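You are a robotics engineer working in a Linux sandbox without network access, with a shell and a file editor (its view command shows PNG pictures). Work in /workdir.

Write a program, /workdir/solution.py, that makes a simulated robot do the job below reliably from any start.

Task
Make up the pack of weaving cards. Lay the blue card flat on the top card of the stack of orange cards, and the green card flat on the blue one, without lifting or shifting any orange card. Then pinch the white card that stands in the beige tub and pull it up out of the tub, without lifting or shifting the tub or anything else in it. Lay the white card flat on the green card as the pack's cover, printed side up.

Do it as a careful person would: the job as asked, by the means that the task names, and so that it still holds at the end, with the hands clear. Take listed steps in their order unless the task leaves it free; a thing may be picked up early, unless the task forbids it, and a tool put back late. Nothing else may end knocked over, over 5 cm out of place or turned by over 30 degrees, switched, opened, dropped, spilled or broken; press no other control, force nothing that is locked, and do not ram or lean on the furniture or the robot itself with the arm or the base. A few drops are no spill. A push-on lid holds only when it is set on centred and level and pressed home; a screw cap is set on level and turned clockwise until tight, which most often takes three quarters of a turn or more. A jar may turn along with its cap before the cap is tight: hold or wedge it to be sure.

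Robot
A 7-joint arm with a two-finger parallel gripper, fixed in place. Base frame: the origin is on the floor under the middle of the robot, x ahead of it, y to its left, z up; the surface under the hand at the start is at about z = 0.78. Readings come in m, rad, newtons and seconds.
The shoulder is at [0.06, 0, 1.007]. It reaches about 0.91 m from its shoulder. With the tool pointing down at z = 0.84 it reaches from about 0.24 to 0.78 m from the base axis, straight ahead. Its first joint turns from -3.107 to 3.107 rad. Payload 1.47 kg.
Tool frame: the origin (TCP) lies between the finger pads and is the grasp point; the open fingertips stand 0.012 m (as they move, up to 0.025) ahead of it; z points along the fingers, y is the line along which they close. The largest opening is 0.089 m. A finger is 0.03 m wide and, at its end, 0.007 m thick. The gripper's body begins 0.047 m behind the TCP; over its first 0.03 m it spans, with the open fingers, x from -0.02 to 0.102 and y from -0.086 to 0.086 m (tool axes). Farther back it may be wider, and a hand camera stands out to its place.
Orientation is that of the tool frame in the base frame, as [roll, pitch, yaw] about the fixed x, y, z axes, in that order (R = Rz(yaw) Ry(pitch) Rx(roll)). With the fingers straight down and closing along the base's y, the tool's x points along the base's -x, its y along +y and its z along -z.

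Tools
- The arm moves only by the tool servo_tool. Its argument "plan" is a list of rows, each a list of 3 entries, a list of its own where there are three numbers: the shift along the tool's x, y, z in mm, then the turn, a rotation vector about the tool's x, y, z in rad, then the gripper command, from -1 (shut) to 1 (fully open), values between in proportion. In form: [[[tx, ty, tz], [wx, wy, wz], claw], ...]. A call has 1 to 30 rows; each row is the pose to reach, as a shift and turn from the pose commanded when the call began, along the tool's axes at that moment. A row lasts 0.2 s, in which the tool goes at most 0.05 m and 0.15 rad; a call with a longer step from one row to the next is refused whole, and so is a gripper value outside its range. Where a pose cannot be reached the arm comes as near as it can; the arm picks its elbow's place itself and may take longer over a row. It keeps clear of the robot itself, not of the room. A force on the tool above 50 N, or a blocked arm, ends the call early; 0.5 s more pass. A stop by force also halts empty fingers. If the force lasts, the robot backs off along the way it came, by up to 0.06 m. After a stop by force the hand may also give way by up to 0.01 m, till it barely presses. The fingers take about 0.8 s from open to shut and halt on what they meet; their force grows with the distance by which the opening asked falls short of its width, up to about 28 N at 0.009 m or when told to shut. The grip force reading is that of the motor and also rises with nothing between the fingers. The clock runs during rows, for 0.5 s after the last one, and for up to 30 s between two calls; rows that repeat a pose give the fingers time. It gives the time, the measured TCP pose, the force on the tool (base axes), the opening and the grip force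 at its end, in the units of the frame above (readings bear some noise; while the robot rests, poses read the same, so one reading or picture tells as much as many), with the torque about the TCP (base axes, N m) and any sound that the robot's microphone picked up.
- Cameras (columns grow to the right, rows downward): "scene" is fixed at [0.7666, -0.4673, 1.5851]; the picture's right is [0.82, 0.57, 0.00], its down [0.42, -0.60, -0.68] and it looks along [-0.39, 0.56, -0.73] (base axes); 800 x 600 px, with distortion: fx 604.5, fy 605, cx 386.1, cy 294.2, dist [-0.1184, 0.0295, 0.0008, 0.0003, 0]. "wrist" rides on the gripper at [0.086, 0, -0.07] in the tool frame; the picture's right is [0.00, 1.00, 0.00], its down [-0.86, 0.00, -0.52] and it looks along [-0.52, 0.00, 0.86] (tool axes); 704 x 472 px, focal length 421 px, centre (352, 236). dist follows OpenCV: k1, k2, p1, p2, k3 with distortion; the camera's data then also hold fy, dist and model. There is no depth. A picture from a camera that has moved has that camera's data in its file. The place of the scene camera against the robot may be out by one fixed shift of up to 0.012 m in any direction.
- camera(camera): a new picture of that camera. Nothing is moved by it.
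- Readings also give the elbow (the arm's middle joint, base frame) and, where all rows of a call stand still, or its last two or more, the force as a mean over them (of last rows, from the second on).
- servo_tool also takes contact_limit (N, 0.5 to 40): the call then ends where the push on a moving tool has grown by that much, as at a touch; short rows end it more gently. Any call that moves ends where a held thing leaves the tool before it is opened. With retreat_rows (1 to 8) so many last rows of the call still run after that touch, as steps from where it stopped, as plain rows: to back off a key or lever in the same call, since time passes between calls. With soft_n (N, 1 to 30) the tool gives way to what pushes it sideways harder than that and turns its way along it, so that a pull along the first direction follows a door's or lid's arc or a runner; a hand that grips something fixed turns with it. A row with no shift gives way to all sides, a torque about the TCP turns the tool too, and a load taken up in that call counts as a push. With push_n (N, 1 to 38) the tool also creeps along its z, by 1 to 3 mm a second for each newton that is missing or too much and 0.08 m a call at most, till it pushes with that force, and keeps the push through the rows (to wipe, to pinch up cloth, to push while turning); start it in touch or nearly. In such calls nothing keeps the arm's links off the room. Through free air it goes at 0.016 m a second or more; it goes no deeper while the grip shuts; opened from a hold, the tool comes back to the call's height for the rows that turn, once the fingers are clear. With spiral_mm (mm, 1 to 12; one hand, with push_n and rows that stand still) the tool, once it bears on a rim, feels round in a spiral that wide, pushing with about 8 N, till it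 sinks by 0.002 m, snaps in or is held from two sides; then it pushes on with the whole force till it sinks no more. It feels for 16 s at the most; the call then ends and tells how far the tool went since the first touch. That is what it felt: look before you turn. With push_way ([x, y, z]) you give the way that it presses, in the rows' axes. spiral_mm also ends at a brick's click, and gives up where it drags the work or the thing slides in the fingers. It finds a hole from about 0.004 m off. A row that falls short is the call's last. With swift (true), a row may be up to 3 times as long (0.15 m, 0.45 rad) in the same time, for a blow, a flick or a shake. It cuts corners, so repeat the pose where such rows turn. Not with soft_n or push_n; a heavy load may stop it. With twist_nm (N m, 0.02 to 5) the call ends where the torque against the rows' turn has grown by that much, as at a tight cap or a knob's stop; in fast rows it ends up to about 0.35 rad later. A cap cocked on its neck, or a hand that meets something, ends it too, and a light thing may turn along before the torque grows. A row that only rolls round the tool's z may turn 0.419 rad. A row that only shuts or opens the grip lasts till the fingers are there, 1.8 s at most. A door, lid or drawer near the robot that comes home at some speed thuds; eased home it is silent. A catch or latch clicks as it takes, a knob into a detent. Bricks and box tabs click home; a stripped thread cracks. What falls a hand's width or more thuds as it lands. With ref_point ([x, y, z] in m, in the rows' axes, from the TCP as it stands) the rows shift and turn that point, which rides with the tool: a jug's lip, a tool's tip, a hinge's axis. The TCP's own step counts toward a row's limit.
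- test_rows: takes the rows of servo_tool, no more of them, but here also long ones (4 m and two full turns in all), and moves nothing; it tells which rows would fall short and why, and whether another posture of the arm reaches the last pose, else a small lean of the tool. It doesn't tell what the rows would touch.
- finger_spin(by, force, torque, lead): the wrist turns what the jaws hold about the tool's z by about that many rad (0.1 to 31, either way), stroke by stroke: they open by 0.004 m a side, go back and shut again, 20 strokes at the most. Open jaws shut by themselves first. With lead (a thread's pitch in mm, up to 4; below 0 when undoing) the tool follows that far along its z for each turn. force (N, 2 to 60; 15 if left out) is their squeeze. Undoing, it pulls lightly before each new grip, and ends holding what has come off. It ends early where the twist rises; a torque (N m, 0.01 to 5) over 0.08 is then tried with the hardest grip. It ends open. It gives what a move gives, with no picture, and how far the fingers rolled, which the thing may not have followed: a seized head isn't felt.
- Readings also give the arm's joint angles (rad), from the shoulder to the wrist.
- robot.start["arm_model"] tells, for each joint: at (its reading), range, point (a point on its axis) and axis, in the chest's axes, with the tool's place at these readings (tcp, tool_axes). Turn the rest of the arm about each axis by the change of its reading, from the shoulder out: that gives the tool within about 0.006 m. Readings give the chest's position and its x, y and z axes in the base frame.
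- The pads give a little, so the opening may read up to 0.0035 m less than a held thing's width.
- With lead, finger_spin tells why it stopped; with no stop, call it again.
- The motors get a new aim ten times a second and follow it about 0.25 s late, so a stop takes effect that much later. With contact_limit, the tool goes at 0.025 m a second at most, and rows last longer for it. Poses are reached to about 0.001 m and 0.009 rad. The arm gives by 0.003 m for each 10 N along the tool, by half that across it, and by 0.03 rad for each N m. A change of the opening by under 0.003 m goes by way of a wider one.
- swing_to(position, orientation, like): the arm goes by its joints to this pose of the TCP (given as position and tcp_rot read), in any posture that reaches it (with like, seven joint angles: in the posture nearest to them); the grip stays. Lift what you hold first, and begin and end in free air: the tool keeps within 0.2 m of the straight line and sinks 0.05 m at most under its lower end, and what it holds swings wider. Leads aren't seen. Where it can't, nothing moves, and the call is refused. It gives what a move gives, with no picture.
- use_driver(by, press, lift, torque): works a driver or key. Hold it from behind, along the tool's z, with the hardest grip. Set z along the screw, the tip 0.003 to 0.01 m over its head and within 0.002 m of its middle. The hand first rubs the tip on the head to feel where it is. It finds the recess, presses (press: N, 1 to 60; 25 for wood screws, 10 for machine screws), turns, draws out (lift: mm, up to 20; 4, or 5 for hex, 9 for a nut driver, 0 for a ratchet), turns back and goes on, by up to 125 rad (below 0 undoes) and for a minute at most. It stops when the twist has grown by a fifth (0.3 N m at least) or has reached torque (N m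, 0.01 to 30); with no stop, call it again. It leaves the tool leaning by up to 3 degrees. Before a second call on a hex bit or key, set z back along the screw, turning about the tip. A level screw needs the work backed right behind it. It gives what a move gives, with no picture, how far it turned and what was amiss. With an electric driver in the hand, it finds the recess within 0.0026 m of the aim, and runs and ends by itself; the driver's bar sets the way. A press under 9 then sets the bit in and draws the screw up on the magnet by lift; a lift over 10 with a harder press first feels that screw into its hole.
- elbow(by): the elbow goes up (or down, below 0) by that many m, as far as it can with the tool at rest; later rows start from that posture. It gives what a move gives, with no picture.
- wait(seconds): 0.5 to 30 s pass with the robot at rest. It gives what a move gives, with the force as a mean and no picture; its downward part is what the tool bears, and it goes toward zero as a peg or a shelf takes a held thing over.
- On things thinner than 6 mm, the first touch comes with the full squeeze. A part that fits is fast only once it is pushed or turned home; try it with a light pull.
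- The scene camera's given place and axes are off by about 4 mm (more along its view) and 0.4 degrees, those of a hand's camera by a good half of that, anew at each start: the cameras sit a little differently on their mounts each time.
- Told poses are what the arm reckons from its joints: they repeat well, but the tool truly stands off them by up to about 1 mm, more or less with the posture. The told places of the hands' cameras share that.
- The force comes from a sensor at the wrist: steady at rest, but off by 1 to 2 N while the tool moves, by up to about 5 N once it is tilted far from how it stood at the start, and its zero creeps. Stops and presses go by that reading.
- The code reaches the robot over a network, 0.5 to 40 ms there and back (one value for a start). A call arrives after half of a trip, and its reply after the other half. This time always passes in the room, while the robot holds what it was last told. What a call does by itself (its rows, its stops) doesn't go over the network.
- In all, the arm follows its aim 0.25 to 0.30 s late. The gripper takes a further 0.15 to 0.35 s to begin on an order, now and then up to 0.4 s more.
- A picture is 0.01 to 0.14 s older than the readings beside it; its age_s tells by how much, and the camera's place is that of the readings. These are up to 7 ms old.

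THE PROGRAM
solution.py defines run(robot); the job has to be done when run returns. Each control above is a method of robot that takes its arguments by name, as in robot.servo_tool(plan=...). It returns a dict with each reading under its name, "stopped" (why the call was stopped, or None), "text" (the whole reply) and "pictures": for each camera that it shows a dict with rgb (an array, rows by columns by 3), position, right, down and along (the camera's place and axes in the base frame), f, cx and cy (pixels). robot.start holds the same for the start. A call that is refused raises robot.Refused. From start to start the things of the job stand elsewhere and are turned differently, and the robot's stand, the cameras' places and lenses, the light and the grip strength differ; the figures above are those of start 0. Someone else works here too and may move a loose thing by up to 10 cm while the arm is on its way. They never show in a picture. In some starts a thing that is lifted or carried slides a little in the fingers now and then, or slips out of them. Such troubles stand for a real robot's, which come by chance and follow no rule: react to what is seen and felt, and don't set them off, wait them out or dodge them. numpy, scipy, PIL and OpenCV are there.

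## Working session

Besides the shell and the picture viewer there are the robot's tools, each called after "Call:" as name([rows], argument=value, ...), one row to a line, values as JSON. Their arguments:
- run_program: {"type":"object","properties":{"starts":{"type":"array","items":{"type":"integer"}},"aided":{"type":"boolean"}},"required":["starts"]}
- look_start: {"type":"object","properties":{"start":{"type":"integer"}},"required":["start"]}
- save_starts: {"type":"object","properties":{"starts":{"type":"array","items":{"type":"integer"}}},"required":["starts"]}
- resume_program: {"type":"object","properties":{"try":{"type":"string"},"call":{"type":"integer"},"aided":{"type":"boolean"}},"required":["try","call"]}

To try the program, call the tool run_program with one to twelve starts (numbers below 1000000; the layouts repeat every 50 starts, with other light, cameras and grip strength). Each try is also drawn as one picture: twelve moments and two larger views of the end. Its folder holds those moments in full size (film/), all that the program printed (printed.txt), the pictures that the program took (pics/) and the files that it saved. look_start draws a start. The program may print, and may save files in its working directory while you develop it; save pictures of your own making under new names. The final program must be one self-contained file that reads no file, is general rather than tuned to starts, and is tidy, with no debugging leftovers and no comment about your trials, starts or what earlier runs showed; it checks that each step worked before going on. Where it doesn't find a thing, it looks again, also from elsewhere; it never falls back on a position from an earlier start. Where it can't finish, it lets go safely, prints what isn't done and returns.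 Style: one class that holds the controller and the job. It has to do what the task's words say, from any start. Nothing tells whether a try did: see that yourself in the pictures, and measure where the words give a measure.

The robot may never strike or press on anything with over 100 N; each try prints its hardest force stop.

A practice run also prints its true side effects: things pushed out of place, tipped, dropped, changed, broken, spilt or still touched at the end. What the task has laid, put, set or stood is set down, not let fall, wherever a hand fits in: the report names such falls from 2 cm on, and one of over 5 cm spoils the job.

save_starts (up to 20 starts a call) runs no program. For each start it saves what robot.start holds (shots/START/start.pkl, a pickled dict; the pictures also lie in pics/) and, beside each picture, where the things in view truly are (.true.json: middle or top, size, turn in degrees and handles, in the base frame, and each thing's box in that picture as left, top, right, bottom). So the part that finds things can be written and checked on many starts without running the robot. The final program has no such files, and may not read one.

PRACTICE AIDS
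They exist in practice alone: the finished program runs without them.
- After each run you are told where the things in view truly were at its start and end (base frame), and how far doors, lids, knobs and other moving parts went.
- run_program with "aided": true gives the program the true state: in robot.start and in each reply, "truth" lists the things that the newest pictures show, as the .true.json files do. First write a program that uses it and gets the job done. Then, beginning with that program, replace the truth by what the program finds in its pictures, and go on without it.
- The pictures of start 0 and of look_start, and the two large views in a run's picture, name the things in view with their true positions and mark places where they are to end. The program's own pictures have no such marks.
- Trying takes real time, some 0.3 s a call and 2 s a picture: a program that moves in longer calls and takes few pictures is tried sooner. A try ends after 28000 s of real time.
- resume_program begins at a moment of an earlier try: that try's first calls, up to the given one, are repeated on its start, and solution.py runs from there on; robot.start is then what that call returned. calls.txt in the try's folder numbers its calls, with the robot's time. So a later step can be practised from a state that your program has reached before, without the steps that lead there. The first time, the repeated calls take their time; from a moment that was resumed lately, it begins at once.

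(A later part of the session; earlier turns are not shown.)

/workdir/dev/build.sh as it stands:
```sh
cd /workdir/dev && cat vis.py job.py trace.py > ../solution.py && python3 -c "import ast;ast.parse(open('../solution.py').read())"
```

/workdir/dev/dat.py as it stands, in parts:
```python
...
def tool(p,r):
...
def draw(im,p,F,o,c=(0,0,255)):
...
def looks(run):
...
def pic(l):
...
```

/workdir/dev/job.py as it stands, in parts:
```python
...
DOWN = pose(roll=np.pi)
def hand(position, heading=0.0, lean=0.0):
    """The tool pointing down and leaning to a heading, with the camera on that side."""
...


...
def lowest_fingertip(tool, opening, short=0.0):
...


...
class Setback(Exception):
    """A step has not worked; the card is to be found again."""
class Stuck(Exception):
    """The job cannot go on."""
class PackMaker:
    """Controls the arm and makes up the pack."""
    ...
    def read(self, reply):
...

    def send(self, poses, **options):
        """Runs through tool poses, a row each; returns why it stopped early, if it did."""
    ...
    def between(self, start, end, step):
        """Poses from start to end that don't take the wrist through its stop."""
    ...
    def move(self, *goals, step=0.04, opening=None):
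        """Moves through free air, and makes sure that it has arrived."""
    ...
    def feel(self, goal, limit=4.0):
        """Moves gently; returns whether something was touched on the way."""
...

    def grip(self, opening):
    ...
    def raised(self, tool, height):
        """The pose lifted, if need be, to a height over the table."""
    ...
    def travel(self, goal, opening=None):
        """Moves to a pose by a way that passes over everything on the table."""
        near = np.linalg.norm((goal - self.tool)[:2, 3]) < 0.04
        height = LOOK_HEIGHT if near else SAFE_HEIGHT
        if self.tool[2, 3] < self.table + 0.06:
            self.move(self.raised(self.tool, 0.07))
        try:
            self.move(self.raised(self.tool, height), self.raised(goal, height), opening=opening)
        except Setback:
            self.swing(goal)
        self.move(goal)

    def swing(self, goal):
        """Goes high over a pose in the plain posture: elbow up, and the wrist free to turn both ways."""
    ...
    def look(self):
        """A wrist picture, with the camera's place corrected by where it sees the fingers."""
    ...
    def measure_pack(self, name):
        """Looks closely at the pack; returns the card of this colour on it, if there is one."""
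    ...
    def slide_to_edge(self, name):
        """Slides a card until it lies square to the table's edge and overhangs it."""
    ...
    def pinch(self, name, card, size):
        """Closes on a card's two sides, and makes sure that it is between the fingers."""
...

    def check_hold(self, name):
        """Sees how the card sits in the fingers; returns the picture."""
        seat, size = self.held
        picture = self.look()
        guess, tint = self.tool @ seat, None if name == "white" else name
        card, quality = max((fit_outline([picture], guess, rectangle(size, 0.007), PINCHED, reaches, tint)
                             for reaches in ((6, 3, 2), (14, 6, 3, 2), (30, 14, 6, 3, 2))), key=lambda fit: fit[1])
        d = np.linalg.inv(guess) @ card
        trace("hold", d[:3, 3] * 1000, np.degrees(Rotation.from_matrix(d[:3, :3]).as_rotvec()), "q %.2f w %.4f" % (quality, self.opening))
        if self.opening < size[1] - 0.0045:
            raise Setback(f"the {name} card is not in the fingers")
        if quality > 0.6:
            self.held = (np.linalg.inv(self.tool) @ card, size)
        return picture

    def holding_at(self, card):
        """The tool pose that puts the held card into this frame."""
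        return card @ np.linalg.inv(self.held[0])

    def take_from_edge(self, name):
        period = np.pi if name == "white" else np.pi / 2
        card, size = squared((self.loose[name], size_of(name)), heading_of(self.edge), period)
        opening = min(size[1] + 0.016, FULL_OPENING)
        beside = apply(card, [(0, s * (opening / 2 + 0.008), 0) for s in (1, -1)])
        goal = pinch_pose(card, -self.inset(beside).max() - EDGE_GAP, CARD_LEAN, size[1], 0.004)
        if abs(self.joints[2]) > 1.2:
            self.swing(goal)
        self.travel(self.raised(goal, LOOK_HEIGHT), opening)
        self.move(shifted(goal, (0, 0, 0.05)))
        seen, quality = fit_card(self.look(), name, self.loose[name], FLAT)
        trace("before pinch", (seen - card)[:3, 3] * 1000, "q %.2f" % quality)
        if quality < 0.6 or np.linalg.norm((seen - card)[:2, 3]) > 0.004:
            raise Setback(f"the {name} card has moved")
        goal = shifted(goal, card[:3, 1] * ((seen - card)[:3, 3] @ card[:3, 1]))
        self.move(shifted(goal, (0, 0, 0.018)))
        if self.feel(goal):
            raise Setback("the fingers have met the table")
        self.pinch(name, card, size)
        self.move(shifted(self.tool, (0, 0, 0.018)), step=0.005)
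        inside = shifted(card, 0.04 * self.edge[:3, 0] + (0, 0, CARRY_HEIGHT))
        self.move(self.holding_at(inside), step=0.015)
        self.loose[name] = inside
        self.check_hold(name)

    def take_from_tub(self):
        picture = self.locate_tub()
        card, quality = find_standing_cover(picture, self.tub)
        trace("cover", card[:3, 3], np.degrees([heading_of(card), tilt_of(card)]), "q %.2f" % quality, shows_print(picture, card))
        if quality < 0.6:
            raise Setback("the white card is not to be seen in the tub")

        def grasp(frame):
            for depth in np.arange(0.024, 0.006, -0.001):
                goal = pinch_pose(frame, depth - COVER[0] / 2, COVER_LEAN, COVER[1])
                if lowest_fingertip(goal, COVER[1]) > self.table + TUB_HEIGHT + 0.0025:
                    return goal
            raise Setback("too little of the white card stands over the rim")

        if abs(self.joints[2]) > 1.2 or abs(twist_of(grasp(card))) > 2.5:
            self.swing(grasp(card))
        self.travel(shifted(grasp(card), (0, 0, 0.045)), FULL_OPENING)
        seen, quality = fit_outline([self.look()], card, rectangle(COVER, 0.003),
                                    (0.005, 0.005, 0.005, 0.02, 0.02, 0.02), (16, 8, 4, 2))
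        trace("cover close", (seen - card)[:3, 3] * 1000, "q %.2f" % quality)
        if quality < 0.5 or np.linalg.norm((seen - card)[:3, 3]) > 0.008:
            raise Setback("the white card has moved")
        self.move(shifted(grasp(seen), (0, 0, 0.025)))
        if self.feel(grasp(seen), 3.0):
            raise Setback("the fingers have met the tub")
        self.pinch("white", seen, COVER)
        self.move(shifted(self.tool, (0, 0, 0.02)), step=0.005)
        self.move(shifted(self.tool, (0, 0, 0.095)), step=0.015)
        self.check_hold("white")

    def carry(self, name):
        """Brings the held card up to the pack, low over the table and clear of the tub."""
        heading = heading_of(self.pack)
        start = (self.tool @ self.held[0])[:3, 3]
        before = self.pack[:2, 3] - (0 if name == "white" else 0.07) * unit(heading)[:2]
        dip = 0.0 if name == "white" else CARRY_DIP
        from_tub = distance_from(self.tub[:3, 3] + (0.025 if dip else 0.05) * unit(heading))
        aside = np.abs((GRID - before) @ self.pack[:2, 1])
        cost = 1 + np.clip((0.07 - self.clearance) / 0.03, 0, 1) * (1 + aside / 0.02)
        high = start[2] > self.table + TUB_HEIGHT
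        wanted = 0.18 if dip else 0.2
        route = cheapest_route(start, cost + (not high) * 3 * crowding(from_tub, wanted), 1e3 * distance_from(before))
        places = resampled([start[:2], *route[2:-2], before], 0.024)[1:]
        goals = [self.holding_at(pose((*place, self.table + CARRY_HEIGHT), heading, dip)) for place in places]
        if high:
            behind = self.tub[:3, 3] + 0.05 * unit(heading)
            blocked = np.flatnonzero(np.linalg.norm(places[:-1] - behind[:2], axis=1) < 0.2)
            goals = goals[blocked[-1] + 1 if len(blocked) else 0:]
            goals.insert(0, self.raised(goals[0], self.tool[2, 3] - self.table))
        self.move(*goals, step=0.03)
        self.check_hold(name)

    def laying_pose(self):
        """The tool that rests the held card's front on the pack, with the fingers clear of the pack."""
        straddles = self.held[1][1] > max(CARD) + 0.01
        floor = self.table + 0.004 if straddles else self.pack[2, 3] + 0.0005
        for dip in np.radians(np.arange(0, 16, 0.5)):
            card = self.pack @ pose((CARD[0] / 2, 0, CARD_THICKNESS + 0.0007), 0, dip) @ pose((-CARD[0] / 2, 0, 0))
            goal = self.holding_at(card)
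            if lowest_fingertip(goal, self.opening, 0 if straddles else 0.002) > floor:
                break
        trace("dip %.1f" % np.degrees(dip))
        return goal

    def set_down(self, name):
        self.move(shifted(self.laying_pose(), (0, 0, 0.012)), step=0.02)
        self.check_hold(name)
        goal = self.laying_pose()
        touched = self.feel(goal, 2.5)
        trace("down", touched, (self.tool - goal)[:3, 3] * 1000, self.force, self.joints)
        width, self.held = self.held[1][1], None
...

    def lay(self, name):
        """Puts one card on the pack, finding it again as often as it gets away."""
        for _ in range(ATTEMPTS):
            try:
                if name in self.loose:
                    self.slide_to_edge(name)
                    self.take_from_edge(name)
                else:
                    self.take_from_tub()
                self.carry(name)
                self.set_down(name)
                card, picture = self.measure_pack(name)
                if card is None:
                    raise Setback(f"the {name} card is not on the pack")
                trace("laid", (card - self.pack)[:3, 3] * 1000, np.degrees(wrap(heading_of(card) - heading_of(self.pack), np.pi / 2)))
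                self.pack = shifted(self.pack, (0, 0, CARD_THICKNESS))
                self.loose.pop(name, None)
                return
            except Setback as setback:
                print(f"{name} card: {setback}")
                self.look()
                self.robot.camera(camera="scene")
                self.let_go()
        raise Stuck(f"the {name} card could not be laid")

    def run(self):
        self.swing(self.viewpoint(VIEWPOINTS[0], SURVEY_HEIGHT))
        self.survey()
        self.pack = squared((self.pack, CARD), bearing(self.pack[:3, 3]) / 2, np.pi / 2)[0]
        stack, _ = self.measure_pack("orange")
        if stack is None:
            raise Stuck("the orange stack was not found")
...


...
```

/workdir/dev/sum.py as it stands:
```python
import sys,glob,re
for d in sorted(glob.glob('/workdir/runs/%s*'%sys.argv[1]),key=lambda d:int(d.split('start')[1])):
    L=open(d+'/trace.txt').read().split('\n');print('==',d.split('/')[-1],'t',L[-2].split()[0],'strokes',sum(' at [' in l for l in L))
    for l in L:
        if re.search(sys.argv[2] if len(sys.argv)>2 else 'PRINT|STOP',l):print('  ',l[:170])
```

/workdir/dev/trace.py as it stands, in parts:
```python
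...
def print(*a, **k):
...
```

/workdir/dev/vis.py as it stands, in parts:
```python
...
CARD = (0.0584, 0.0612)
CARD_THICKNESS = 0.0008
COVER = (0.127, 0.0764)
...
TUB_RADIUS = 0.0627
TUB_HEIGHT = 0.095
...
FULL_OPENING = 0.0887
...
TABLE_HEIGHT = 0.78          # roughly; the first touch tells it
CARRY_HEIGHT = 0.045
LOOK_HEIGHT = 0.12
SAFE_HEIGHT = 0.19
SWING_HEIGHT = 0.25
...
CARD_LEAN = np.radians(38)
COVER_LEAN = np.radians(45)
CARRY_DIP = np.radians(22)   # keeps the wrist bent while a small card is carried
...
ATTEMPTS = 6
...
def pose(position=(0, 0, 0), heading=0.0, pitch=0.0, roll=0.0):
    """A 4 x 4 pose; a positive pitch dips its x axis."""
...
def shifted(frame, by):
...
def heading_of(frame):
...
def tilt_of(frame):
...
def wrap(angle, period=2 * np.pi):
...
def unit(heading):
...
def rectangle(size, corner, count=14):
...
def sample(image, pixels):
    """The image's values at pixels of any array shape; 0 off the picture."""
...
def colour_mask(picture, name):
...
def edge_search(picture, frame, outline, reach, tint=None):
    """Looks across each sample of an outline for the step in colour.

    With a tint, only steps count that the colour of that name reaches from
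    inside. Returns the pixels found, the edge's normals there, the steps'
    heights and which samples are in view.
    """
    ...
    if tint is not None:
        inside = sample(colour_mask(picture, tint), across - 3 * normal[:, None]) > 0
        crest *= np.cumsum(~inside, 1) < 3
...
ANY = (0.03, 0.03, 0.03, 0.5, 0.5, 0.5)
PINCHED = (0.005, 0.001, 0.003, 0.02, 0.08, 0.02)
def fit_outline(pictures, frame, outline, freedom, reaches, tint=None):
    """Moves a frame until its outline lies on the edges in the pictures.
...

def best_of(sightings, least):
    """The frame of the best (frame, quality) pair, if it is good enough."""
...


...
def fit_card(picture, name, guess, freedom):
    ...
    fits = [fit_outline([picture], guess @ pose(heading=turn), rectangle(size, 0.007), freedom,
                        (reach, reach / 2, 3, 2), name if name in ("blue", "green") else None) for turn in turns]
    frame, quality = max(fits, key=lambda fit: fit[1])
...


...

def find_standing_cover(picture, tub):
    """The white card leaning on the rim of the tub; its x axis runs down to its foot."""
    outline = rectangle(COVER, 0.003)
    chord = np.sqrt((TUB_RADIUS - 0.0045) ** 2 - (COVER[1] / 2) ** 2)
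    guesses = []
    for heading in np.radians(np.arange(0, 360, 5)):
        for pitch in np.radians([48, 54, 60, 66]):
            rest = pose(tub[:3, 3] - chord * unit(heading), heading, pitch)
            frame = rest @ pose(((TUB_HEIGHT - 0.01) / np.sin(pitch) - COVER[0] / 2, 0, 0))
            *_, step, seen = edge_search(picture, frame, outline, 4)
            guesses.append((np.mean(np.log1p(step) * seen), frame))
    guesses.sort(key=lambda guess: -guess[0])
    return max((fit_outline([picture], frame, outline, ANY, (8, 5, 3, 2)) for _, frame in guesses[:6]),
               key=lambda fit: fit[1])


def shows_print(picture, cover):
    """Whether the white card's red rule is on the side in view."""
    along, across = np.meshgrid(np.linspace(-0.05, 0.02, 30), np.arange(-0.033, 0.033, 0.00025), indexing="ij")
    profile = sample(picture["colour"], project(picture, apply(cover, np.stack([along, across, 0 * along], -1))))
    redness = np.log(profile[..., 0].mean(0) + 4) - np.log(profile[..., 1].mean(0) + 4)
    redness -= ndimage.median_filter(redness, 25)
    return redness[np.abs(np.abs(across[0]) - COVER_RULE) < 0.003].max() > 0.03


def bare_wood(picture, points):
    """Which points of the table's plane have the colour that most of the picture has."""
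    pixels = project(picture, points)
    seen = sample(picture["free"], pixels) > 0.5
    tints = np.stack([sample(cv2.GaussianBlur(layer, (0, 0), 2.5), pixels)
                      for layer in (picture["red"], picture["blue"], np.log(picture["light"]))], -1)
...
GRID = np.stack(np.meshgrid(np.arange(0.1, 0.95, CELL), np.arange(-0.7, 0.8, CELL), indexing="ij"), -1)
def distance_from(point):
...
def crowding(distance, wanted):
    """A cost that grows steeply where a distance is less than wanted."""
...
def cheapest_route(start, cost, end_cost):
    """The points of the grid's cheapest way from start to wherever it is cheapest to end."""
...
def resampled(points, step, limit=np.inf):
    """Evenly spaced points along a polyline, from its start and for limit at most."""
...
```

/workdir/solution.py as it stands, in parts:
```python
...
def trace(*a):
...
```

View /workdir/dev/a.png

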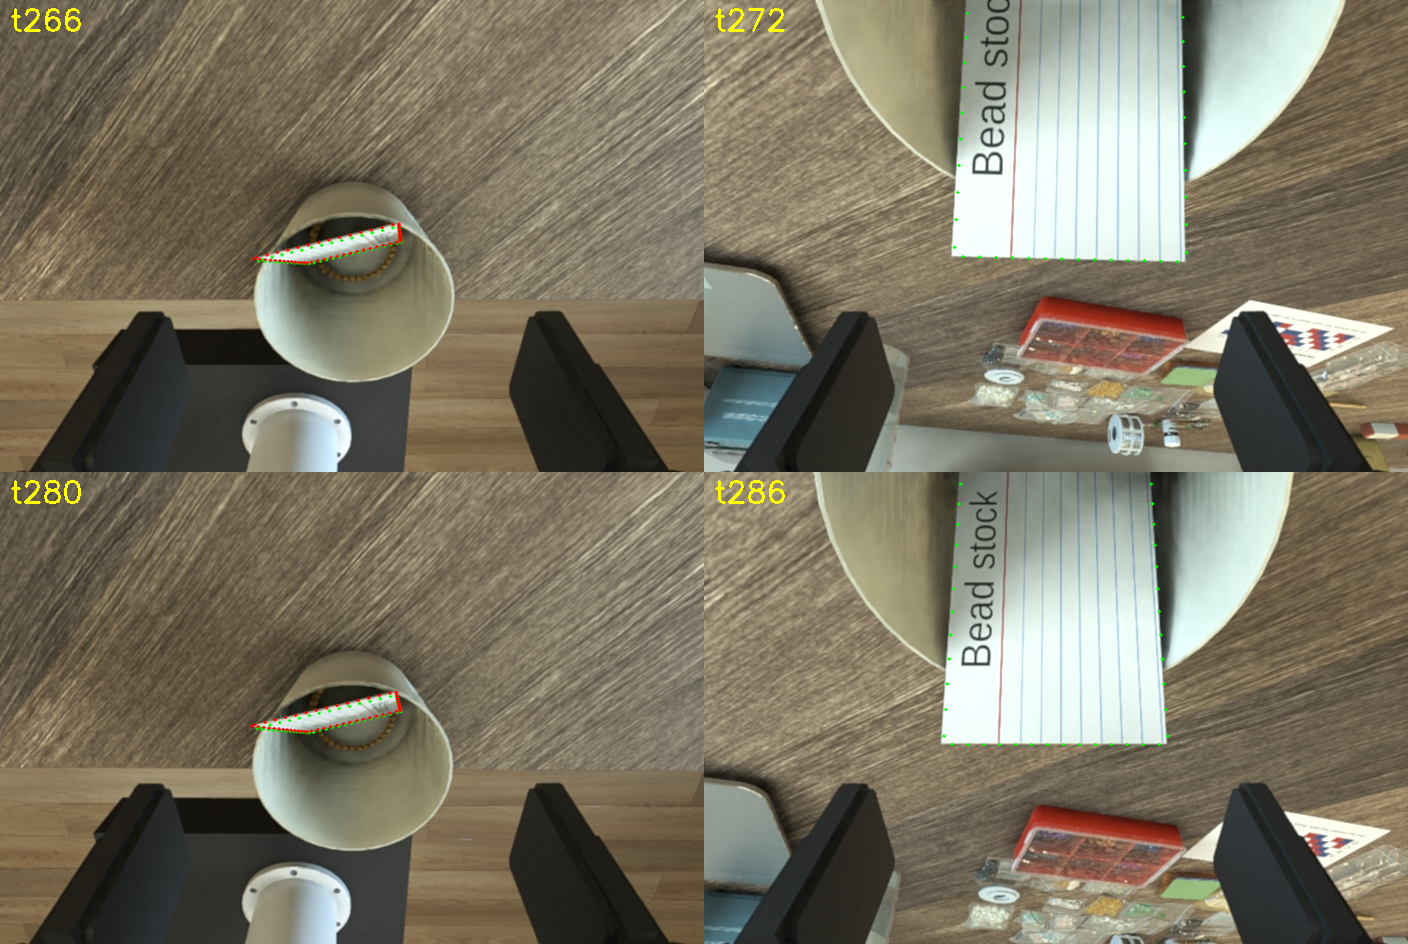

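```bash
cd /workdir/dev && python3 - <<'E'
s=open('vis.py').read()
s=s.replace('''def best_of(sightings, least):''','''def best_fit(picture, guesses, outline, freedom, reach, tint=None):
    """Fits an outline from the most promising of many guesses; returns the best (frame, quality)."""
    def promise(frame):
        *_, step, seen = edge_search(picture, frame, outline, reach, tint)
        return np.sum(np.log1p(step) * seen) / max(seen.sum(), 0.5 * len(outline))

    fits = [fit_outline([picture], frame, outline, freedom, (1.5 * reach, reach / 2 + 2, 3, 2), tint)
            for frame in sorted(guesses, key=promise, reverse=True)[:8]]
    return max(fits, key=lambda fit: fit[1])


def best_of(sightings, least):''')
a=s.index('def find_standing_cover'); b=s.index('def shows_print')
s=s[:a]+'''def find_standing_cover(picture, tub):
    """The white card leaning on the rim of the tub; its x axis runs down to its foot."""
    chord = np.sqrt((TUB_RADIUS - 0.0045) ** 2 - (COVER[1] / 2) ** 2)
    guesses = [pose(tub[:3, 3] - chord * unit(heading), heading, pitch)
               @ pose(((TUB_HEIGHT - 0.01) / np.sin(pitch) - COVER[0] / 2, 0, 0))
               for heading in np.radians(np.arange(0, 360, 5)) for pitch in np.radians([48, 54, 60, 66])]
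    return best_fit(picture, guesses, rectangle(COVER, 0.003), ANY, 5)


def refit_standing_cover(picture, cover):
    """The standing white card in a close picture of its face."""
    guesses = [cover @ pose((along - COVER[0] / 2, 0, out), 0, pitch) @ pose((COVER[0] / 2, 0, 0))
               for along in np.arange(-0.012, 0.013, 0.004) for out in (-0.006, 0, 0.006)
               for pitch in np.radians([-6, 0, 6])]
    return best_fit(picture, guesses, rectangle(COVER, 0.003), (0.01, 0.01, 0.01, 0.05, 0.1, 0.05), 10)


def find_held_card(picture, name, card, size):
    """The card in the fingers, where it may have slid out and drooped."""
    outline, tint = rectangle(size, 0.007), None if name == "white" else name
    unmoved = fit_outline([picture], card, outline, PINCHED, (8, 4, 3, 2), tint)
    if unmoved[1] > 0.95:
        return unmoved
    guesses = [card @ pose((along - size[0] / 2, 0, -down), 0, pitch) @ pose((size[0] / 2, 0, 0))
               for along in np.arange(-0.004, 0.021, 0.004) for down in (-0.004, 0, 0.004, 0.008)
               for pitch in np.radians(np.arange(-10, 41, 5))]
    return max(unmoved, best_fit(picture, guesses, outline, PINCHED, 10, tint), key=lambda fit: fit[1])


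'''+s[b:]
s=s.replace("inside = sample(colour_mask(picture, tint), across","inside = sample(tint, across")
s=s.replace('''With a tint, only steps count that the colour of that name reaches from
    inside.''','''With a tint (a mask), only steps count that it reaches from inside.
   ''')
s=s.replace('''name if name in ("blue", "green") else None) for turn''','''mask if name in ("blue", "green") else None) for turn''')
s=s.replace('''None if name == "white" else name
    unmoved''','''None if name == "white" else colour_mask(picture, name)
    unmoved''')
open('vis.py','w').write(s)
E
cat > t_hh.py <<'E'
from dat import *
from multiprocessing import Pool
cv2.setNumThreads(1)
def f(run):
    out=[]
    try: L=looks(run)
    except Exception: return out
    for i,l in enumerate(L):
        if l.get('held') is None: continue
        seat,size=l['held']
        if l['opening']<size[1]-0.0045: continue
        name='white' if size[0]>0.1 else ('blue' if 'blue' in l['loose'] else 'green')
        p=pic(l);g=l['tool']@seat;t=time.process_time()
        c,q=find_held_card(p,name,g,size);d=np.linalg.inv(g@pose((-size[0]/2,0,0)))@c@pose((-size[0]/2,0,0))
        out.append((run,i,name,l['t'],q,d[:3,3]*1000,np.degrees(Rotation.from_matrix(d[:3,:3]).as_rotvec()),time.process_time()-t))
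    return out
runs=[d.split('/')[-1] for pre in sys.argv[1:] for d in sorted(glob.glob(f'/workdir/runs/{pre}*'))]
R=sum(Pool().map(f,runs),[]);print(len(R))
for r in R:
    if r[4]<0.9 or np.linalg.norm(r[5])>3 or np.linalg.norm(r[6])>4: print(r[0],r[1],r[2],'t%.0f q%.2f'%r[3:5],r[5],r[6],'%.1fs'%r[7])
E
nproc; python3 t_hh.py 015 017 018
```

```text
2
188
015_start1 44 white t370 q0.98 [ 0.49 -0.54  1.57] [-0.27  6.68  0.03] 0.5s
015_start2 12 blue t85 q0.98 [ 0.12 -0.11  0.8 ] [-0.01  6.4   0.35] 0.0s
015_start2 33 green t263 q1.00 [-0.1   0.03  0.04] [0.52 4.4  0.04] 0.0s
015_start2 38 white t296 q1.00 [1.12 0.72 2.12] [-0.15  6.65 -0.04] 0.5s
015_start3 27 white t189 q0.88 [ 0.32 -0.56 -0.16] [-1.08 -1.21  0.21] 0.5s
015_start5 31 blue t205 q0.98 [ 0.21 -0.4  -0.8 ] [-0.01  8.24  0.23] 0.0s
017_start19 34 white t264 q0.98 [7.87 0.91 0.52] [ 1.84 -1.14 -0.67] 0.5s
017_start2 29 white t242 q1.00 [1.   1.31 2.45] [-0.36  8.63 -0.07] 0.5s
017_start5 24 green t182 q1.00 [-0.12 -0.41 -2.75] [-0.07  5.47  0.81] 0.0s
018_start1 34 white t300 q0.90 [8.01 0.51 2.47] [-0.01 20.13 -0.78] 0.5s
018_start1 35 white t310 q0.98 [ 7.84 -0.34  1.49] [ 0.19 15.26 -0.67] 0.4s
018_start1 36 white t310 q1.00 [ 7.67 -0.09  0.57] [ 0.48  8.53 -0.65] 0.4s
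018_start11 27 white t215 q0.82 [23.31 -0.52 -0.  ] [-0.38 -0.3  -0.01] 0.4s
018_start11 28 white t225 q0.88 [ 0.29 -0.32  0.57] [-0.1   0.01  0.03] 0.3s
018_start11 29 white t227 q0.88 [-0.08 -0.23  0.08] [-0.06  0.03  0.01] 0.3s
018_start14 40 white t330 q0.89 [9.8  0.   1.94] [-1.09 22.23  0.51] 0.5s
018_start14 41 white t341 q0.73 [10.07 -1.47  2.83] [-0.21 20.62  0.82] 0.6s
018_start14 42 white t342 q0.73 [10.19 -1.8   2.28] [ 1.31 13.56  1.09] 0.6s
018_start17 41 white t295 q0.94 [ 8.32 -0.18 -0.18] [ 0.53 -0.06  0.01] 0.5s
018_start17 42 white t308 q1.00 [10.14  0.44  0.6 ] [-0.5  -0.07 -0.02] 0.4s
018_start17 43 white t309 q1.00 [9.99 0.12 0.32] [-0.51  0.04 -0.01] 0.3s
018_start18 12 blue t95 q1.00 [ 1.84  0.86 -1.69] [ 0.28 -4.06 -0.02] 0.0s
018_start9 13 blue t95 q0.00 [-0.  0.  0.] [ 0. -0. -0.] 0.3s
018_start9 28 blue t232 q1.00 [ 1.16 -0.13  0.33] [ 0.06  5.94 -0.09] 0.0s
018_start9 41 white t313 q1.00 [8.56 0.68 1.66] [ 2.06 18.21  0.36] 0.4s
018_start9 42 white t323 q0.69 [ 9.14 -0.88 -3.85] [ 1.55 19.3   0.03] 0.5s
018_start9 43 white t324 q0.77 [9.18 1.12 1.67] [1.43 9.6  0.21] 0.5s
```

```bash
cd /workdir/dev && cat > t_hv.py <<'E'
from dat import *
ims=[]
for a in sys.argv[1:]:
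    run,i=a.split(':');l=looks(run)[int(i)];seat,size=l['held']
    name='white' if size[0]>0.1 else ('blue' if 'blue' in l['loose'] else 'green')
    p=pic(l);g=l['tool']@seat;c,q=find_held_card(p,name,g,size);im=cv2.imread(l['file'])
    draw(im,p,g,rectangle(size,0.007),(0,255,0));draw(im,p,c,rectangle(size,0.007));cv2.putText(im,f"{a} q{q:.2f}",(10,460),0,0.8,(0,255,255),2);ims.append(im)
while len(ims)%2: ims.append(0*im)
cv2.imwrite('a.png',np.vstack([np.hstack(ims[i:i+2]) for i in range(0,len(ims),2)]))
E
python3 t_hv.py 018_start11:27 018_start11:28 017_start19:34 018_start1:34
```

```text
(no output)
```

View /workdir/dev/a.png

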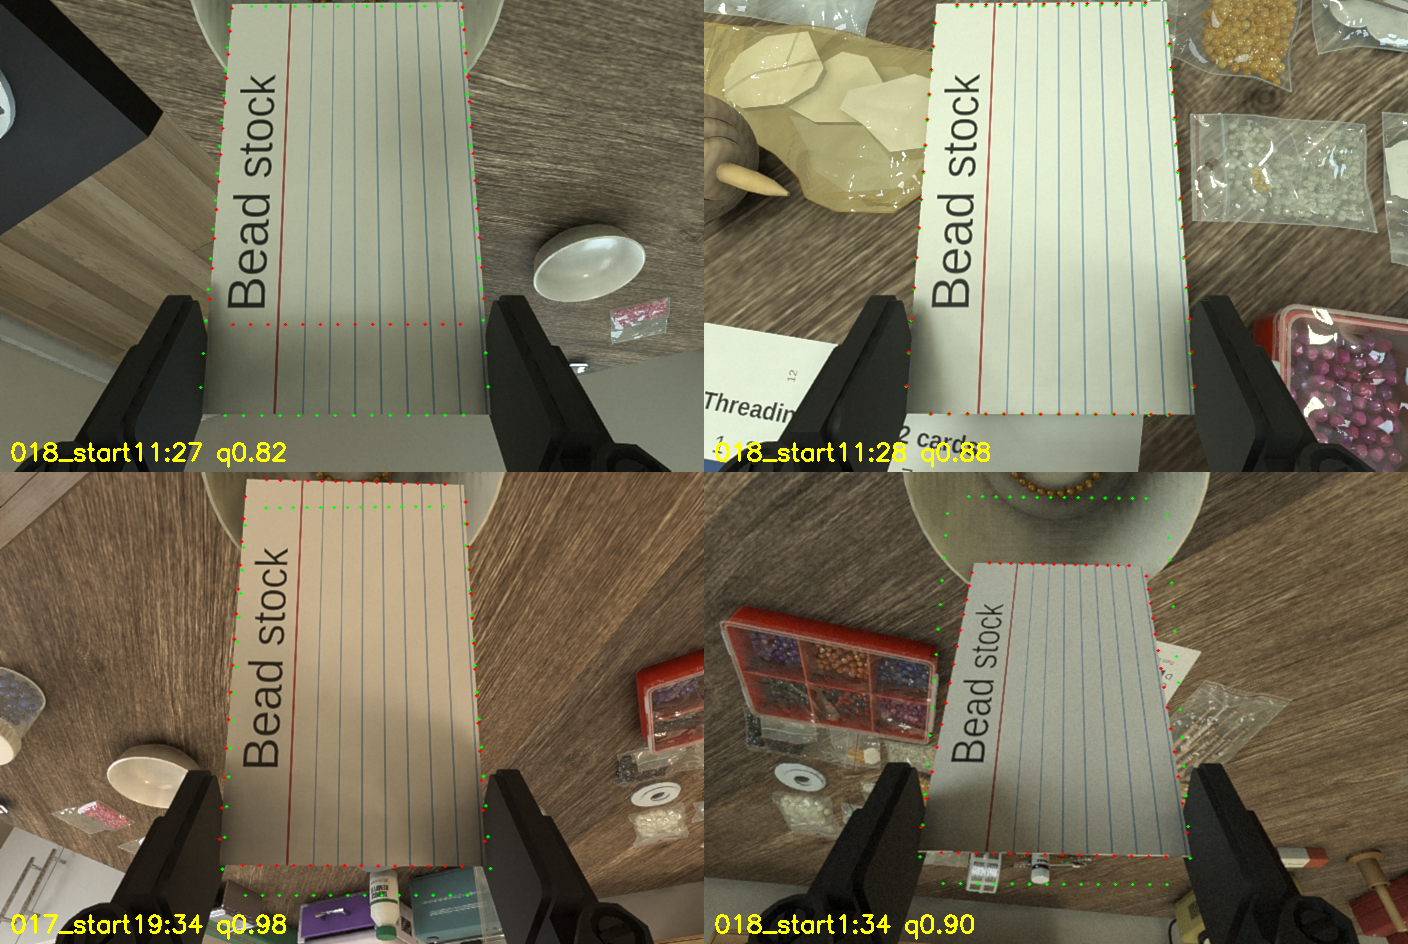

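```bash
cd /workdir/dev && cp job.py job_018.py && python3 - <<'E'
s=open('vis.py').read()
s=s.replace('''    return max(unmoved, best_fit(picture, guesses, outline, PINCHED, 10, tint), key=lambda fit: fit[1])
''','''    slid = best_fit(picture, guesses, outline, PINCHED, 10, tint)
    return slid if slid[1] > unmoved[1] + 0.12 else unmoved
''')
s=s.replace("COVER_LEAN = np.radians(45)","COVER_LEAN = np.radians(42)\nGREATEST_LEAN = np.radians(50)")
s=s.replace("CARRY_HEIGHT = 0.045\n","CARRY_HEIGHT = 0.045\nCOVER_CARRY_HEIGHT = 0.075   # its far end clears the pack even if it droops\n")
open('vis.py','w').write(s)

s=open('job.py').read()
a=s.index('    def check_hold(self, name):'); b=s.index('    def holding_at')
s=s[:a]+'''    def holding(self):
        return self.held is not None and self.opening > self.held[1][1] - 0.0045

    def check_hold(self, name):
        """Sees how the card sits in the fingers; returns the picture."""
        seat, size = self.held
        picture = self.look()
        if not self.holding():
            raise Setback("it is not in the fingers")
        card, quality = find_held_card(picture, name, self.tool @ seat, size)
        d = np.linalg.inv(self.tool @ seat) @ card
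        trace("hold", d[:3, 3] * 1000, np.degrees(Rotation.from_matrix(d[:3, :3]).as_rotvec()), "q %.2f w %.4f" % (quality, self.opening))
        if quality < 0.65:
            raise Setback("its place in the fingers is unclear")
        self.held = (np.linalg.inv(self.tool) @ card, size)
        return picture

'''+s[b:]
a=s.index('        if abs(self.joints[2]) > 1.2 or abs(twist_of'); b=s.index('        self.move(shifted(grasp(seen), (0, 0, 0.025)))')
s=s[:a]+'''        self.swing(grasp(card))
        for _ in range(3):
            self.travel(shifted(grasp(card), (0, 0, 0.045)), FULL_OPENING)
            picture = self.look()
            seen, quality = refit_standing_cover(picture, card)
            trace("cover close", (seen - card)[:3, 3] * 1000, "q %.2f" % quality, np.degrees(tilt_of(seen)), shows_print(picture, seen))
            if quality < 0.75 or not shows_print(picture, seen):
                raise Setback("its printed side is not to be seen in the tub")
            settled, card = np.linalg.norm((grasp(seen) - grasp(card))[:3, 3]) < 0.005, seen
            if settled:
                break
'''+s[b:].replace("grasp(seen)","grasp(card)").replace('self.pinch("white", seen, COVER)','self.pinch("white", card, COVER)')
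s=s.replace('''        if abs(self.joints[2]) > 1.2:
            self.swing(goal)
''','''        self.swing(goal)
''')
a=s.index('    def carry(self, name):'); b=s.index('    def lay(self, name):')
s=s[:a]+'''    def carry(self, name):
        """Brings the held card over the pack: low, clear of the tub, and over as little clutter as may be."""
        heading = heading_of(self.pack)
        height, dip = (COVER_CARRY_HEIGHT, 0.0) if name == "white" else (CARRY_HEIGHT, CARRY_DIP)
        start = (self.tool @ self.held[0])[:3, 3]
        high = start[2] > self.table + TUB_HEIGHT
        behind, room = self.tub[:3, 3] + 0.025 * unit(heading), 0.18
        if name == "white":
            behind, room = behind + 0.025 * unit(heading), 0.2
        aside = np.abs((GRID - self.pack[:2, 3]) @ self.pack[:2, 1])
        cost = 1 + np.clip((0.07 - self.clearance) / 0.03, 0, 1) * (1 + aside / 0.02)
        if not high:
            cost += 3 * crowding(distance_from(behind), room)
        route = cheapest_route(start, cost, 1e3 * distance_from(self.pack[:3, 3]))
        places = resampled([start[:2], *route[2:-2], self.pack[:2, 3]], 0.024)[1:]
        goals = [self.holding_at(pose((*place, self.table + height), heading, dip)) for place in places]
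        if high:
            blocked = np.flatnonzero(np.linalg.norm(places[:-1] - behind[:2], axis=1) < room)
            goals = goals[blocked[-1] + 1 if len(blocked) else 0:]
            goals.insert(0, self.raised(goals[0], self.tool[2, 3] - self.table))
        self.move(*goals, step=0.03)
        self.check_hold(name)

    def laying_pose(self):
        """The tool that rests the held card's front on the pack, with the hand clear of the pack."""
        straddles = self.held[1][1] > max(CARD) + 0.01
        floor = self.table + 0.004 if straddles else self.pack[2, 3] + 0.0005
        for dip in np.radians(np.arange(0, 12.1 if straddles else 18.1, 0.5)):
            card = self.pack @ pose((CARD[0] / 2, 0, CARD_THICKNESS + 0.0007), 0, dip) @ pose((-CARD[0] / 2, 0, 0))
            goal = self.holding_at(card)
            lacking = floor - lowest_fingertip(goal, self.opening, 0 if straddles else 0.002)
            if lacking < 0 and tilt_of(goal @ DOWN) < GREATEST_LEAN:
                break
        trace("dip %.1f lacking %.1f" % (np.degrees(dip), lacking * 1000))
        return shifted(goal, (0, 0, max(lacking, 0)))

    def set_down(self, name):
        self.move(shifted(self.laying_pose(), (0, 0, 0.012)), step=0.02)
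        self.check_hold(name)
        goal = self.laying_pose()
        touched = self.feel(goal, 2.5)
        trace("down", touched, (self.tool - goal)[:3, 3] * 1000, self.force, self.joints)
        self.release(name)

    def release(self, name):
        """Opens the fingers, notes where the card is likely to lie, and draws the hand up."""
        seat, size = self.held
        card = self.tool @ seat
        self.loose[name] = pose((*card[:2, 3], self.table + CARD_THICKNESS), heading_of(card))
        self.held = None
        self.grip(min(size[1] + 0.014, FULL_OPENING))
        self.send(self.between(self.tool, shifted(self.tool, (0, 0, 0.025)), 0.008))

    def recover(self, name):
        """Frees the hand after a setback; a card that it still holds is taken up for a new approach."""
        if self.held is not None and not self.holding():
            self.release(name)
        self.send(self.between(self.tool, self.raised(self.tool, SAFE_HEIGHT), 0.02))
        if self.held is not None:
            self.swing(hand(self.pack[:3, 3] - 0.2 * self.pack[:3, 0], heading_of(self.pack), CARD_LEAN / 2))

'''+s[b:]
a=s.index('    def lay(self, name):'); b=s.index('    def run(self):')
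s=s[:a]+'''    def fetch(self, name):
        if name in self.loose:
            self.slide_to_edge(name)
            self.take_from_edge(name)
        else:
            self.take_from_tub()

    def lay(self, name):
        """Puts one card on the pack, finding it again as often as it gets away."""
        for attempt in range(ATTEMPTS):
            try:
                if attempt:
                    self.recover(name)
                if self.held is None:
                    self.fetch(name)
                self.check_hold(name)
                self.carry(name)
                self.set_down(name)
                card, picture = self.measure_pack(name)
                if card is None:
                    raise Setback("it is not on the pack")
                trace("laid", (card - self.pack)[:3, 3] * 1000, np.degrees(wrap(heading_of(card) - heading_of(self.pack), np.pi / 2)))
                self.pack = shifted(self.pack, (0, 0, CARD_THICKNESS))
                self.loose.pop(name, None)
                return
            except Setback as setback:
                print(f"{name} card: {setback}")
        raise Stuck(f"the {name} card could not be laid")

'''+s[b:]
s=s.replace('''        self.loose[name] = inside
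        self.check_hold(name)
''','').replace('''        self.check_hold("white")
''','')
open('job.py','w').write(s)
E
cat > exp2.py <<'E'

# test: put the blue card down on the chart once, then recover as usual
_carry = PackMaker.carry
_done = []
def _c(self, name):
    if name == "blue" and not _done:
        _done.append(1)
        k = int(abs(self.tub[0, 3]) * 1000) % 3
        off = [(-0.11, 0.0), (-0.16, 0.02), (-0.085, 0.03)][k]
        pack = self.pack
        self.pack = shifted(pack, (*off, 0)); _carry(self, name); self.pack = pack
        trace("TEST drop at", off)
        self.grip(FULL_OPENING); self.grip(0.05)
        raise Setback("test drop")
    if name == "blue": raise Stuck("test over")
    _carry(self, name)
PackMaker.carry = _c
E
sh build.sh; cat exp2.py >> ../solution.py; python3 ../dev/sum.py 018_start16 . | sed -n '22,32p'
```

```text
   169 hold [-0.257 -0.141 -0.409] [-0.266 -0.222 -0.057] q 0.98 w 0.0609
   169 dip 9.0
   171 hold [-0.17  -0.311  0.092] [ 0.166 -0.081  0.044] q 1.00 w 0.0609
   171 dip 9.0
   172 down False [ 0.651 -1.496  0.216] [-0.1  0.2  0. ] [0.346, 0.759, 0.052, 1.569, -0.424, 0.367, 0.621]
   178 laid [ 0.371 -1.863 -1.078] 0.5188737517219004
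   197 cover [0.356 0.121 0.846] [-73.591  59.871] q 1.00 True
   202 cover close [-0.998 -0.609 -1.413] q 1.00
   207 pinch 0.0760 of 0.0764 [-0.3  0.5  0.2]
   210 hold [0.118 0.793 0.535] [ 1.697 -0.875  0.007] q 1.00 w 0.0760
   219 hold [0.09  0.037 0.152] [-0.264  0.05  -0.154] q 1.00 w 0.0760
```

Call:
run_program(starts=[10,12,18])

```text
start 10: the program ran to its end; ended at 171 s after 117 calls; force stops 0; side effects: chart was pushed out of place; blank blue is still touched; stock card doesn't lie flat; picture: runs/019_start10/film.png
truly, at the start (base frame, m): blue card blank middle [0.46, 0.404, 0.78], turned 179.0 degrees; weaving card middle [0.699, 0.271, 0.789], turned -83.0 degrees; green card blank middle [0.372, 0.349, 0.78], turned 174.0 degrees; pasteboard stock card middle [0.397, 0.12, 0.845], turned 31.0 degrees; waste tub middle [0.42, 0.134, 0.828], turned -59.0 degrees; brass bead bangle middle [0.42, 0.134, 0.787], turned -59.0 degrees; bead box lid middle [0.621, 0.123, 0.805], turned to -0.0 degrees (shut 0.0, open 170.0); red bead box middle [0.621, 0.12, 0.792], turned -91.0 degrees
truly, at the end (base frame, m): blue card blank middle [0.495, -0.327, 1.121], turned -178.0 degrees; weaving card middle [0.699, 0.271, 0.789], turned -83.0 degrees; green card blank middle [0.372, 0.349, 0.78], turned 174.0 degrees; pasteboard stock card middle [0.397, 0.12, 0.845], turned 31.0 degrees; waste tub middle [0.42, 0.134, 0.828], turned -59.0 degrees; bead dish middle [0.45, -0.42, 0.796], turned -90.0 degrees; bead scale tare button middle [0.604, -0.325, 0.799], slid to -0.0 (shut 0.0, open 0.002); blue bead jar lid middle [0.3, -0.46, 0.837], turned -90.0 degrees; resin pendant mould middle [0.59, -0.46, 0.785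], turned -82.0 degrees; blue bead jar middle [0.3, -0.46, 0.81], turned -90.0 degrees; red bead jar lid middle [0.32, -0.58, 0.837], turned -90.0 degrees; bead scale middle [0.69, -0.27, 0.789], turned -90.0 degrees; rose bead packet middle [0.49, -0.6, 0.785], turned -95.0 degrees; teal bead packet middle [0.59, -0.6, 0.785], turned -86.0 degrees; red bead jar middle [0.32, -0.58, 0.81], turned -90.0 degrees; tarnish remover cap middle [0.845, -0.35, 0.871], turned -90.0 degrees
truly, parts that move: bead box lid turns from 0 (shut) to 170 (open) degrees: -0 at the start, -0 to -0 on the way, -0 at the end; bead scale tare button slides from 0 (shut) to 2 (open) mm: -0 at the start, -0 to -0 on the way, -0 at the end
blue card: test drop
stuck the blue card is nowhere to be seen

start 12: the program ran to its end; ended at 178 s after 114 calls; force stops 0; side effects: chart was pushed out of place; blank blue is still touched; stock card doesn't lie flat; picture: runs/019_start12/film.png
truly, at the start (base frame, m): blue card blank middle [0.54, 0.389, 0.78], turned -7.0 degrees; weaving card middle [0.749, 0.321, 0.789], turned -83.0 degrees; green card blank middle [0.351, 0.347, 0.78], turned -127.0 degrees; pasteboard stock card middle [0.399, 0.093, 0.845], turned -28.0 degrees; waste tub middle [0.422, 0.08, 0.828], turned -118.0 degrees; brass bead bangle middle [0.422, 0.08, 0.787], turned -118.0 degrees; bead box lid middle [0.671, 0.173, 0.805], turned to -0.0 degrees (shut 0.0, open 170.0); red bead box middle [0.671, 0.17, 0.792], turned -91.0 degrees; threading chart middle [0.633, 0.37, 0.78], its own corners [[0.577, 0.46, 0.78], [0.571, 0.284, 0.78], [0.689, 0.28, 0.78], [0.695, 0.456, 0.78]], 100% lying open; weaving card middle [0.749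, 0.322, 0.788], turned -83.0 degrees; weaving card middle [0.75, 0.321, 0.787], turned -84.0 degrees; weaving card middle [0.75, 0.321, 0.786], turned -83.0 degrees; weaving card middle [0.75, 0.32, 0.785], turned -84.0 degrees; weaving card middle [0.752, 0.32, 0.783], turned -80.0 degrees; weaving card middle [0.753, 0.319, 0.781], turned -77.0 degrees; weaving card middle [0.753, 0.319, 0.78], turned -73.0 degrees
truly, at the end (base frame, m): blue card blank middle [0.485, -0.356, 1.111], turned -19.0 degrees; weaving card middle [0.749, 0.321, 0.789], turned -83.0 degrees; green card blank middle [0.351, 0.347, 0.78], turned -127.0 degrees; pasteboard stock card middle [0.399, 0.093, 0.845], turned -28.0 degrees; waste tub middle [0.422, 0.08, 0.828], turned -118.0 degrees; blue bead jar lid middle [0.35, -0.41, 0.837], turned -90.0 degrees; bead dish middle [0.5, -0.37, 0.796], turned -90.0 degrees; red bead jar lid middle [0.37, -0.53, 0.837], turned -90.0 degrees; blue bead jar middle [0.35, -0.41, 0.81], turned -90.0 degrees; bead scale tare button middle [0.654, -0.275, 0.799], slid to -0.0 (shut 0.0, open 0.002); resin pendant mould middle [0.64, -0.41, 0.785], turned -82.0 degrees; red bead jar middle [0.37, -0.53, 0.81], turned -90.0 degrees; rose bead packet middle [0.54, -0.55, 0.785], turned -95.0 degrees; teal bead packet middle [0.64, -0.55, 0.785], turned -86.0 degrees; teaspoon middle [0.4, -0.62, 0.787], turned 0.0 degrees; bead scale middle [0.74, -0.22, 0.789], turned -90.0 degrees
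truly, parts that move: bead box lid turns from 0 (shut) to 170 (open) degrees: -0 at the start, -0 to -0 on the way, -0 at the end; bead scale tare button slides from 0 (shut) to 2 (open) mm: -0 at the start, -0 to -0 on the way, -0 at the end
blue card: test drop
stuck the blue card is nowhere to be seen

start 18: the program ran to its end; ended at 191 s after 123 calls; force stops 0; side effects: chart was pushed out of place; blank blue is still touched; stock card doesn't lie flat; picture: runs/019_start18/film.png
truly, at the start (base frame, m): blue card blank middle [0.461, 0.47, 0.78], turned 87.0 degrees; weaving card middle [0.749, 0.221, 0.789], turned -83.0 degrees; green card blank middle [0.534, 0.156, 0.78], turned 88.0 degrees; pasteboard stock card middle [0.397, -0.199, 0.845], turned -12.0 degrees; waste tub middle [0.423, -0.204, 0.828], turned -102.0 degrees
truly, at the end (base frame, m): blue card blank middle [0.484, -0.387, 1.114], turned 73.0 degrees; weaving card middle [0.749, 0.221, 0.789], turned -83.0 degrees; green card blank middle [0.534, 0.156, 0.78], turned 88.0 degrees; pasteboard stock card middle [0.397, -0.199, 0.845], turned -12.0 degrees; waste tub middle [0.423, -0.204, 0.828], turned -102.0 degrees; blue bead jar lid middle [0.35, -0.51, 0.837], turned -90.0 degrees; bead dish middle [0.5, -0.47, 0.796], turned -90.0 degrees; bead scale tare button middle [0.654, -0.375, 0.799], slid to -0.0 (shut 0.0, open 0.002); brass bead bangle middle [0.423, -0.204, 0.787], turned -102.0 degrees; blue bead jar middle [0.35, -0.51, 0.81], turned -90.0 degrees; resin pendant mould middle [0.64, -0.51, 0.785], turned -82.0 degrees; red bead jar lid middle [0.37, -0.63, 0.837], turned -90.0 degrees; bead scale middle [0.74, -0.32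, 0.789], turned -90.0 degrees; red bead jar middle [0.37, -0.63, 0.81], turned -90.0 degrees; rose bead packet middle [0.54, -0.65, 0.785], turned -95.0 degrees
truly, parts that move: bead box lid turns from 0 (shut) to 170 (open) degrees: -0 at the start, -0 to -0 on the way, -0 at the end; bead scale tare button slides from 0 (shut) to 2 (open) mm: -0 at the start, -0 to -0 on the way, -0 at the end
blue card: test drop
stuck the blue card is nowhere to be seen
```

```bash
cd /workdir && python3 dev/sum.py 019 'TEST|PRINT|STOP| at |pinch|hold'
```

```text
== 019_start10 t 171 strokes 6
   23 blue at [0.462 0.404 0.781] inset 237.7 skew 0.6 berth [0.26 0.45] table 0.7800
   41 blue at [0.372 0.437 0.781] inset 148.2 skew 0.9 berth [0.26 0.45] table 0.7803
   61 blue at [0.272 0.44  0.781] inset 49.0 skew 1.2 berth [0.26 0.44] table 0.7803
   74 blue at [0.236 0.439 0.781] inset 12.8 skew 0.1 berth [0.26 0.44] table 0.7803
   82 blue at [0.231 0.44  0.781] inset 8.8 skew 0.0 berth [0.26 0.44] table 0.7803
   90 before pinch [ 0.825 -1.935  0.   ] q 1.00
   95 pinch 0.0607 of 0.0612 [ 0.6 -0.5  0.4]
   97 hold [ 2.318 -2.543  0.413] [-0.014  0.779 -0.998] q 1.00 w 0.0607
   102 hold [-0.672 -0.306  0.106] [-0.217  0.168 -0.064] q 0.93 w 0.0607
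   102 TEST drop at (-0.085, 0.03)
   106 PRINT blue card: test drop
   113 blue at [0.606 0.299 0.781] inset 384.5 skew -3.8 berth [0.26 0.45] table 0.7803
   171 PRINT stuck the blue card is nowhere to be seen
== 019_start12 t 178 strokes 6
   23 blue at [0.542 0.389 0.781] inset 267.9 skew 6.7 berth [0.31 0.45] table 0.7800
   45 blue at [0.441 0.416 0.781] inset 167.0 skew 0.4 berth [0.31 0.45] table 0.7802
   62 blue at [0.346 0.438 0.781] inset 71.5 skew 1.3 berth [0.31 0.45] table 0.7802
   77 blue at [0.286 0.446 0.781] inset 13.3 skew 0.9 berth [0.31 0.45] table 0.7802
   86 blue at [0.28  0.448 0.781] inset 8.5 skew 0.2 berth [0.31 0.45] table 0.7802
   94 before pinch [ 0.747 -0.934  0.   ] q 1.00
   98 pinch 0.0608 of 0.0612 [ 0.6  0.7 -0.2]
   101 hold [ 1.336 -1.231  0.134] [-0.082  0.595  0.033] q 1.00 w 0.0608
   105 hold [-0.573 -0.028 -0.216] [-0.06   0.128 -0.236] q 0.98 w 0.0608
   105 TEST drop at (-0.085, 0.03)
   109 PRINT blue card: test drop
   117 blue at [0.66  0.348 0.781] inset 388.5 skew -5.2 berth [0.31 0.45] table 0.7802
   134 STOP  [0.6539, 0.3504, 0.9695] [0.3, 0.4, -0.3] [0.468, 1.1, 0.372, 0.354, -0.335, 1.71, 0.415] ['out of reach, approached as far as the arm can: row 5 (row 5: the ar
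   178 PRINT stuck the blue card is nowhere to be seen
== 019_start18 t 191 strokes 6
   24 blue at [0.461 0.471 0.781] inset 187.5 skew 2.7 berth [0.31 0.47] table 0.7800
   51 blue at [0.352 0.466 0.781] inset 78.5 skew -0.2 berth [0.31 0.47] table 0.7802
   67 blue at [0.29  0.467 0.781] inset 18.2 skew 1.2 berth [0.31 0.47] table 0.7802
   76 blue at [0.281 0.467 0.781] inset 9.9 skew -0.1 berth [0.31 0.47] table 0.7802
   85 before pinch [ 0.296 -0.804  0.   ] q 1.00
   90 pinch 0.0581 of 0.0584 [-0.2  0.1  0.3]
   93 hold [ 0.169 -0.822 -0.006] [ 0.049 -1.632  0.14 ] q 1.00 w 0.0581
   98 hold [ 0.216 -0.033 -0.053] [-0.063  0.83  -0.003] q 0.98 w 0.0581
   98 TEST drop at (-0.16, 0.02)
   101 PRINT blue card: test drop
   110 blue at [0.577 0.24  0.781] inset 306.4 skew -7.6 berth [0.31 0.37] table 0.7802
   136 blue at [0.47  0.286 0.781] inset 199.2 skew -3.6 berth [0.31 0.37] table 0.7802
   191 PRINT stuck the blue card is nowhere to be seen
```

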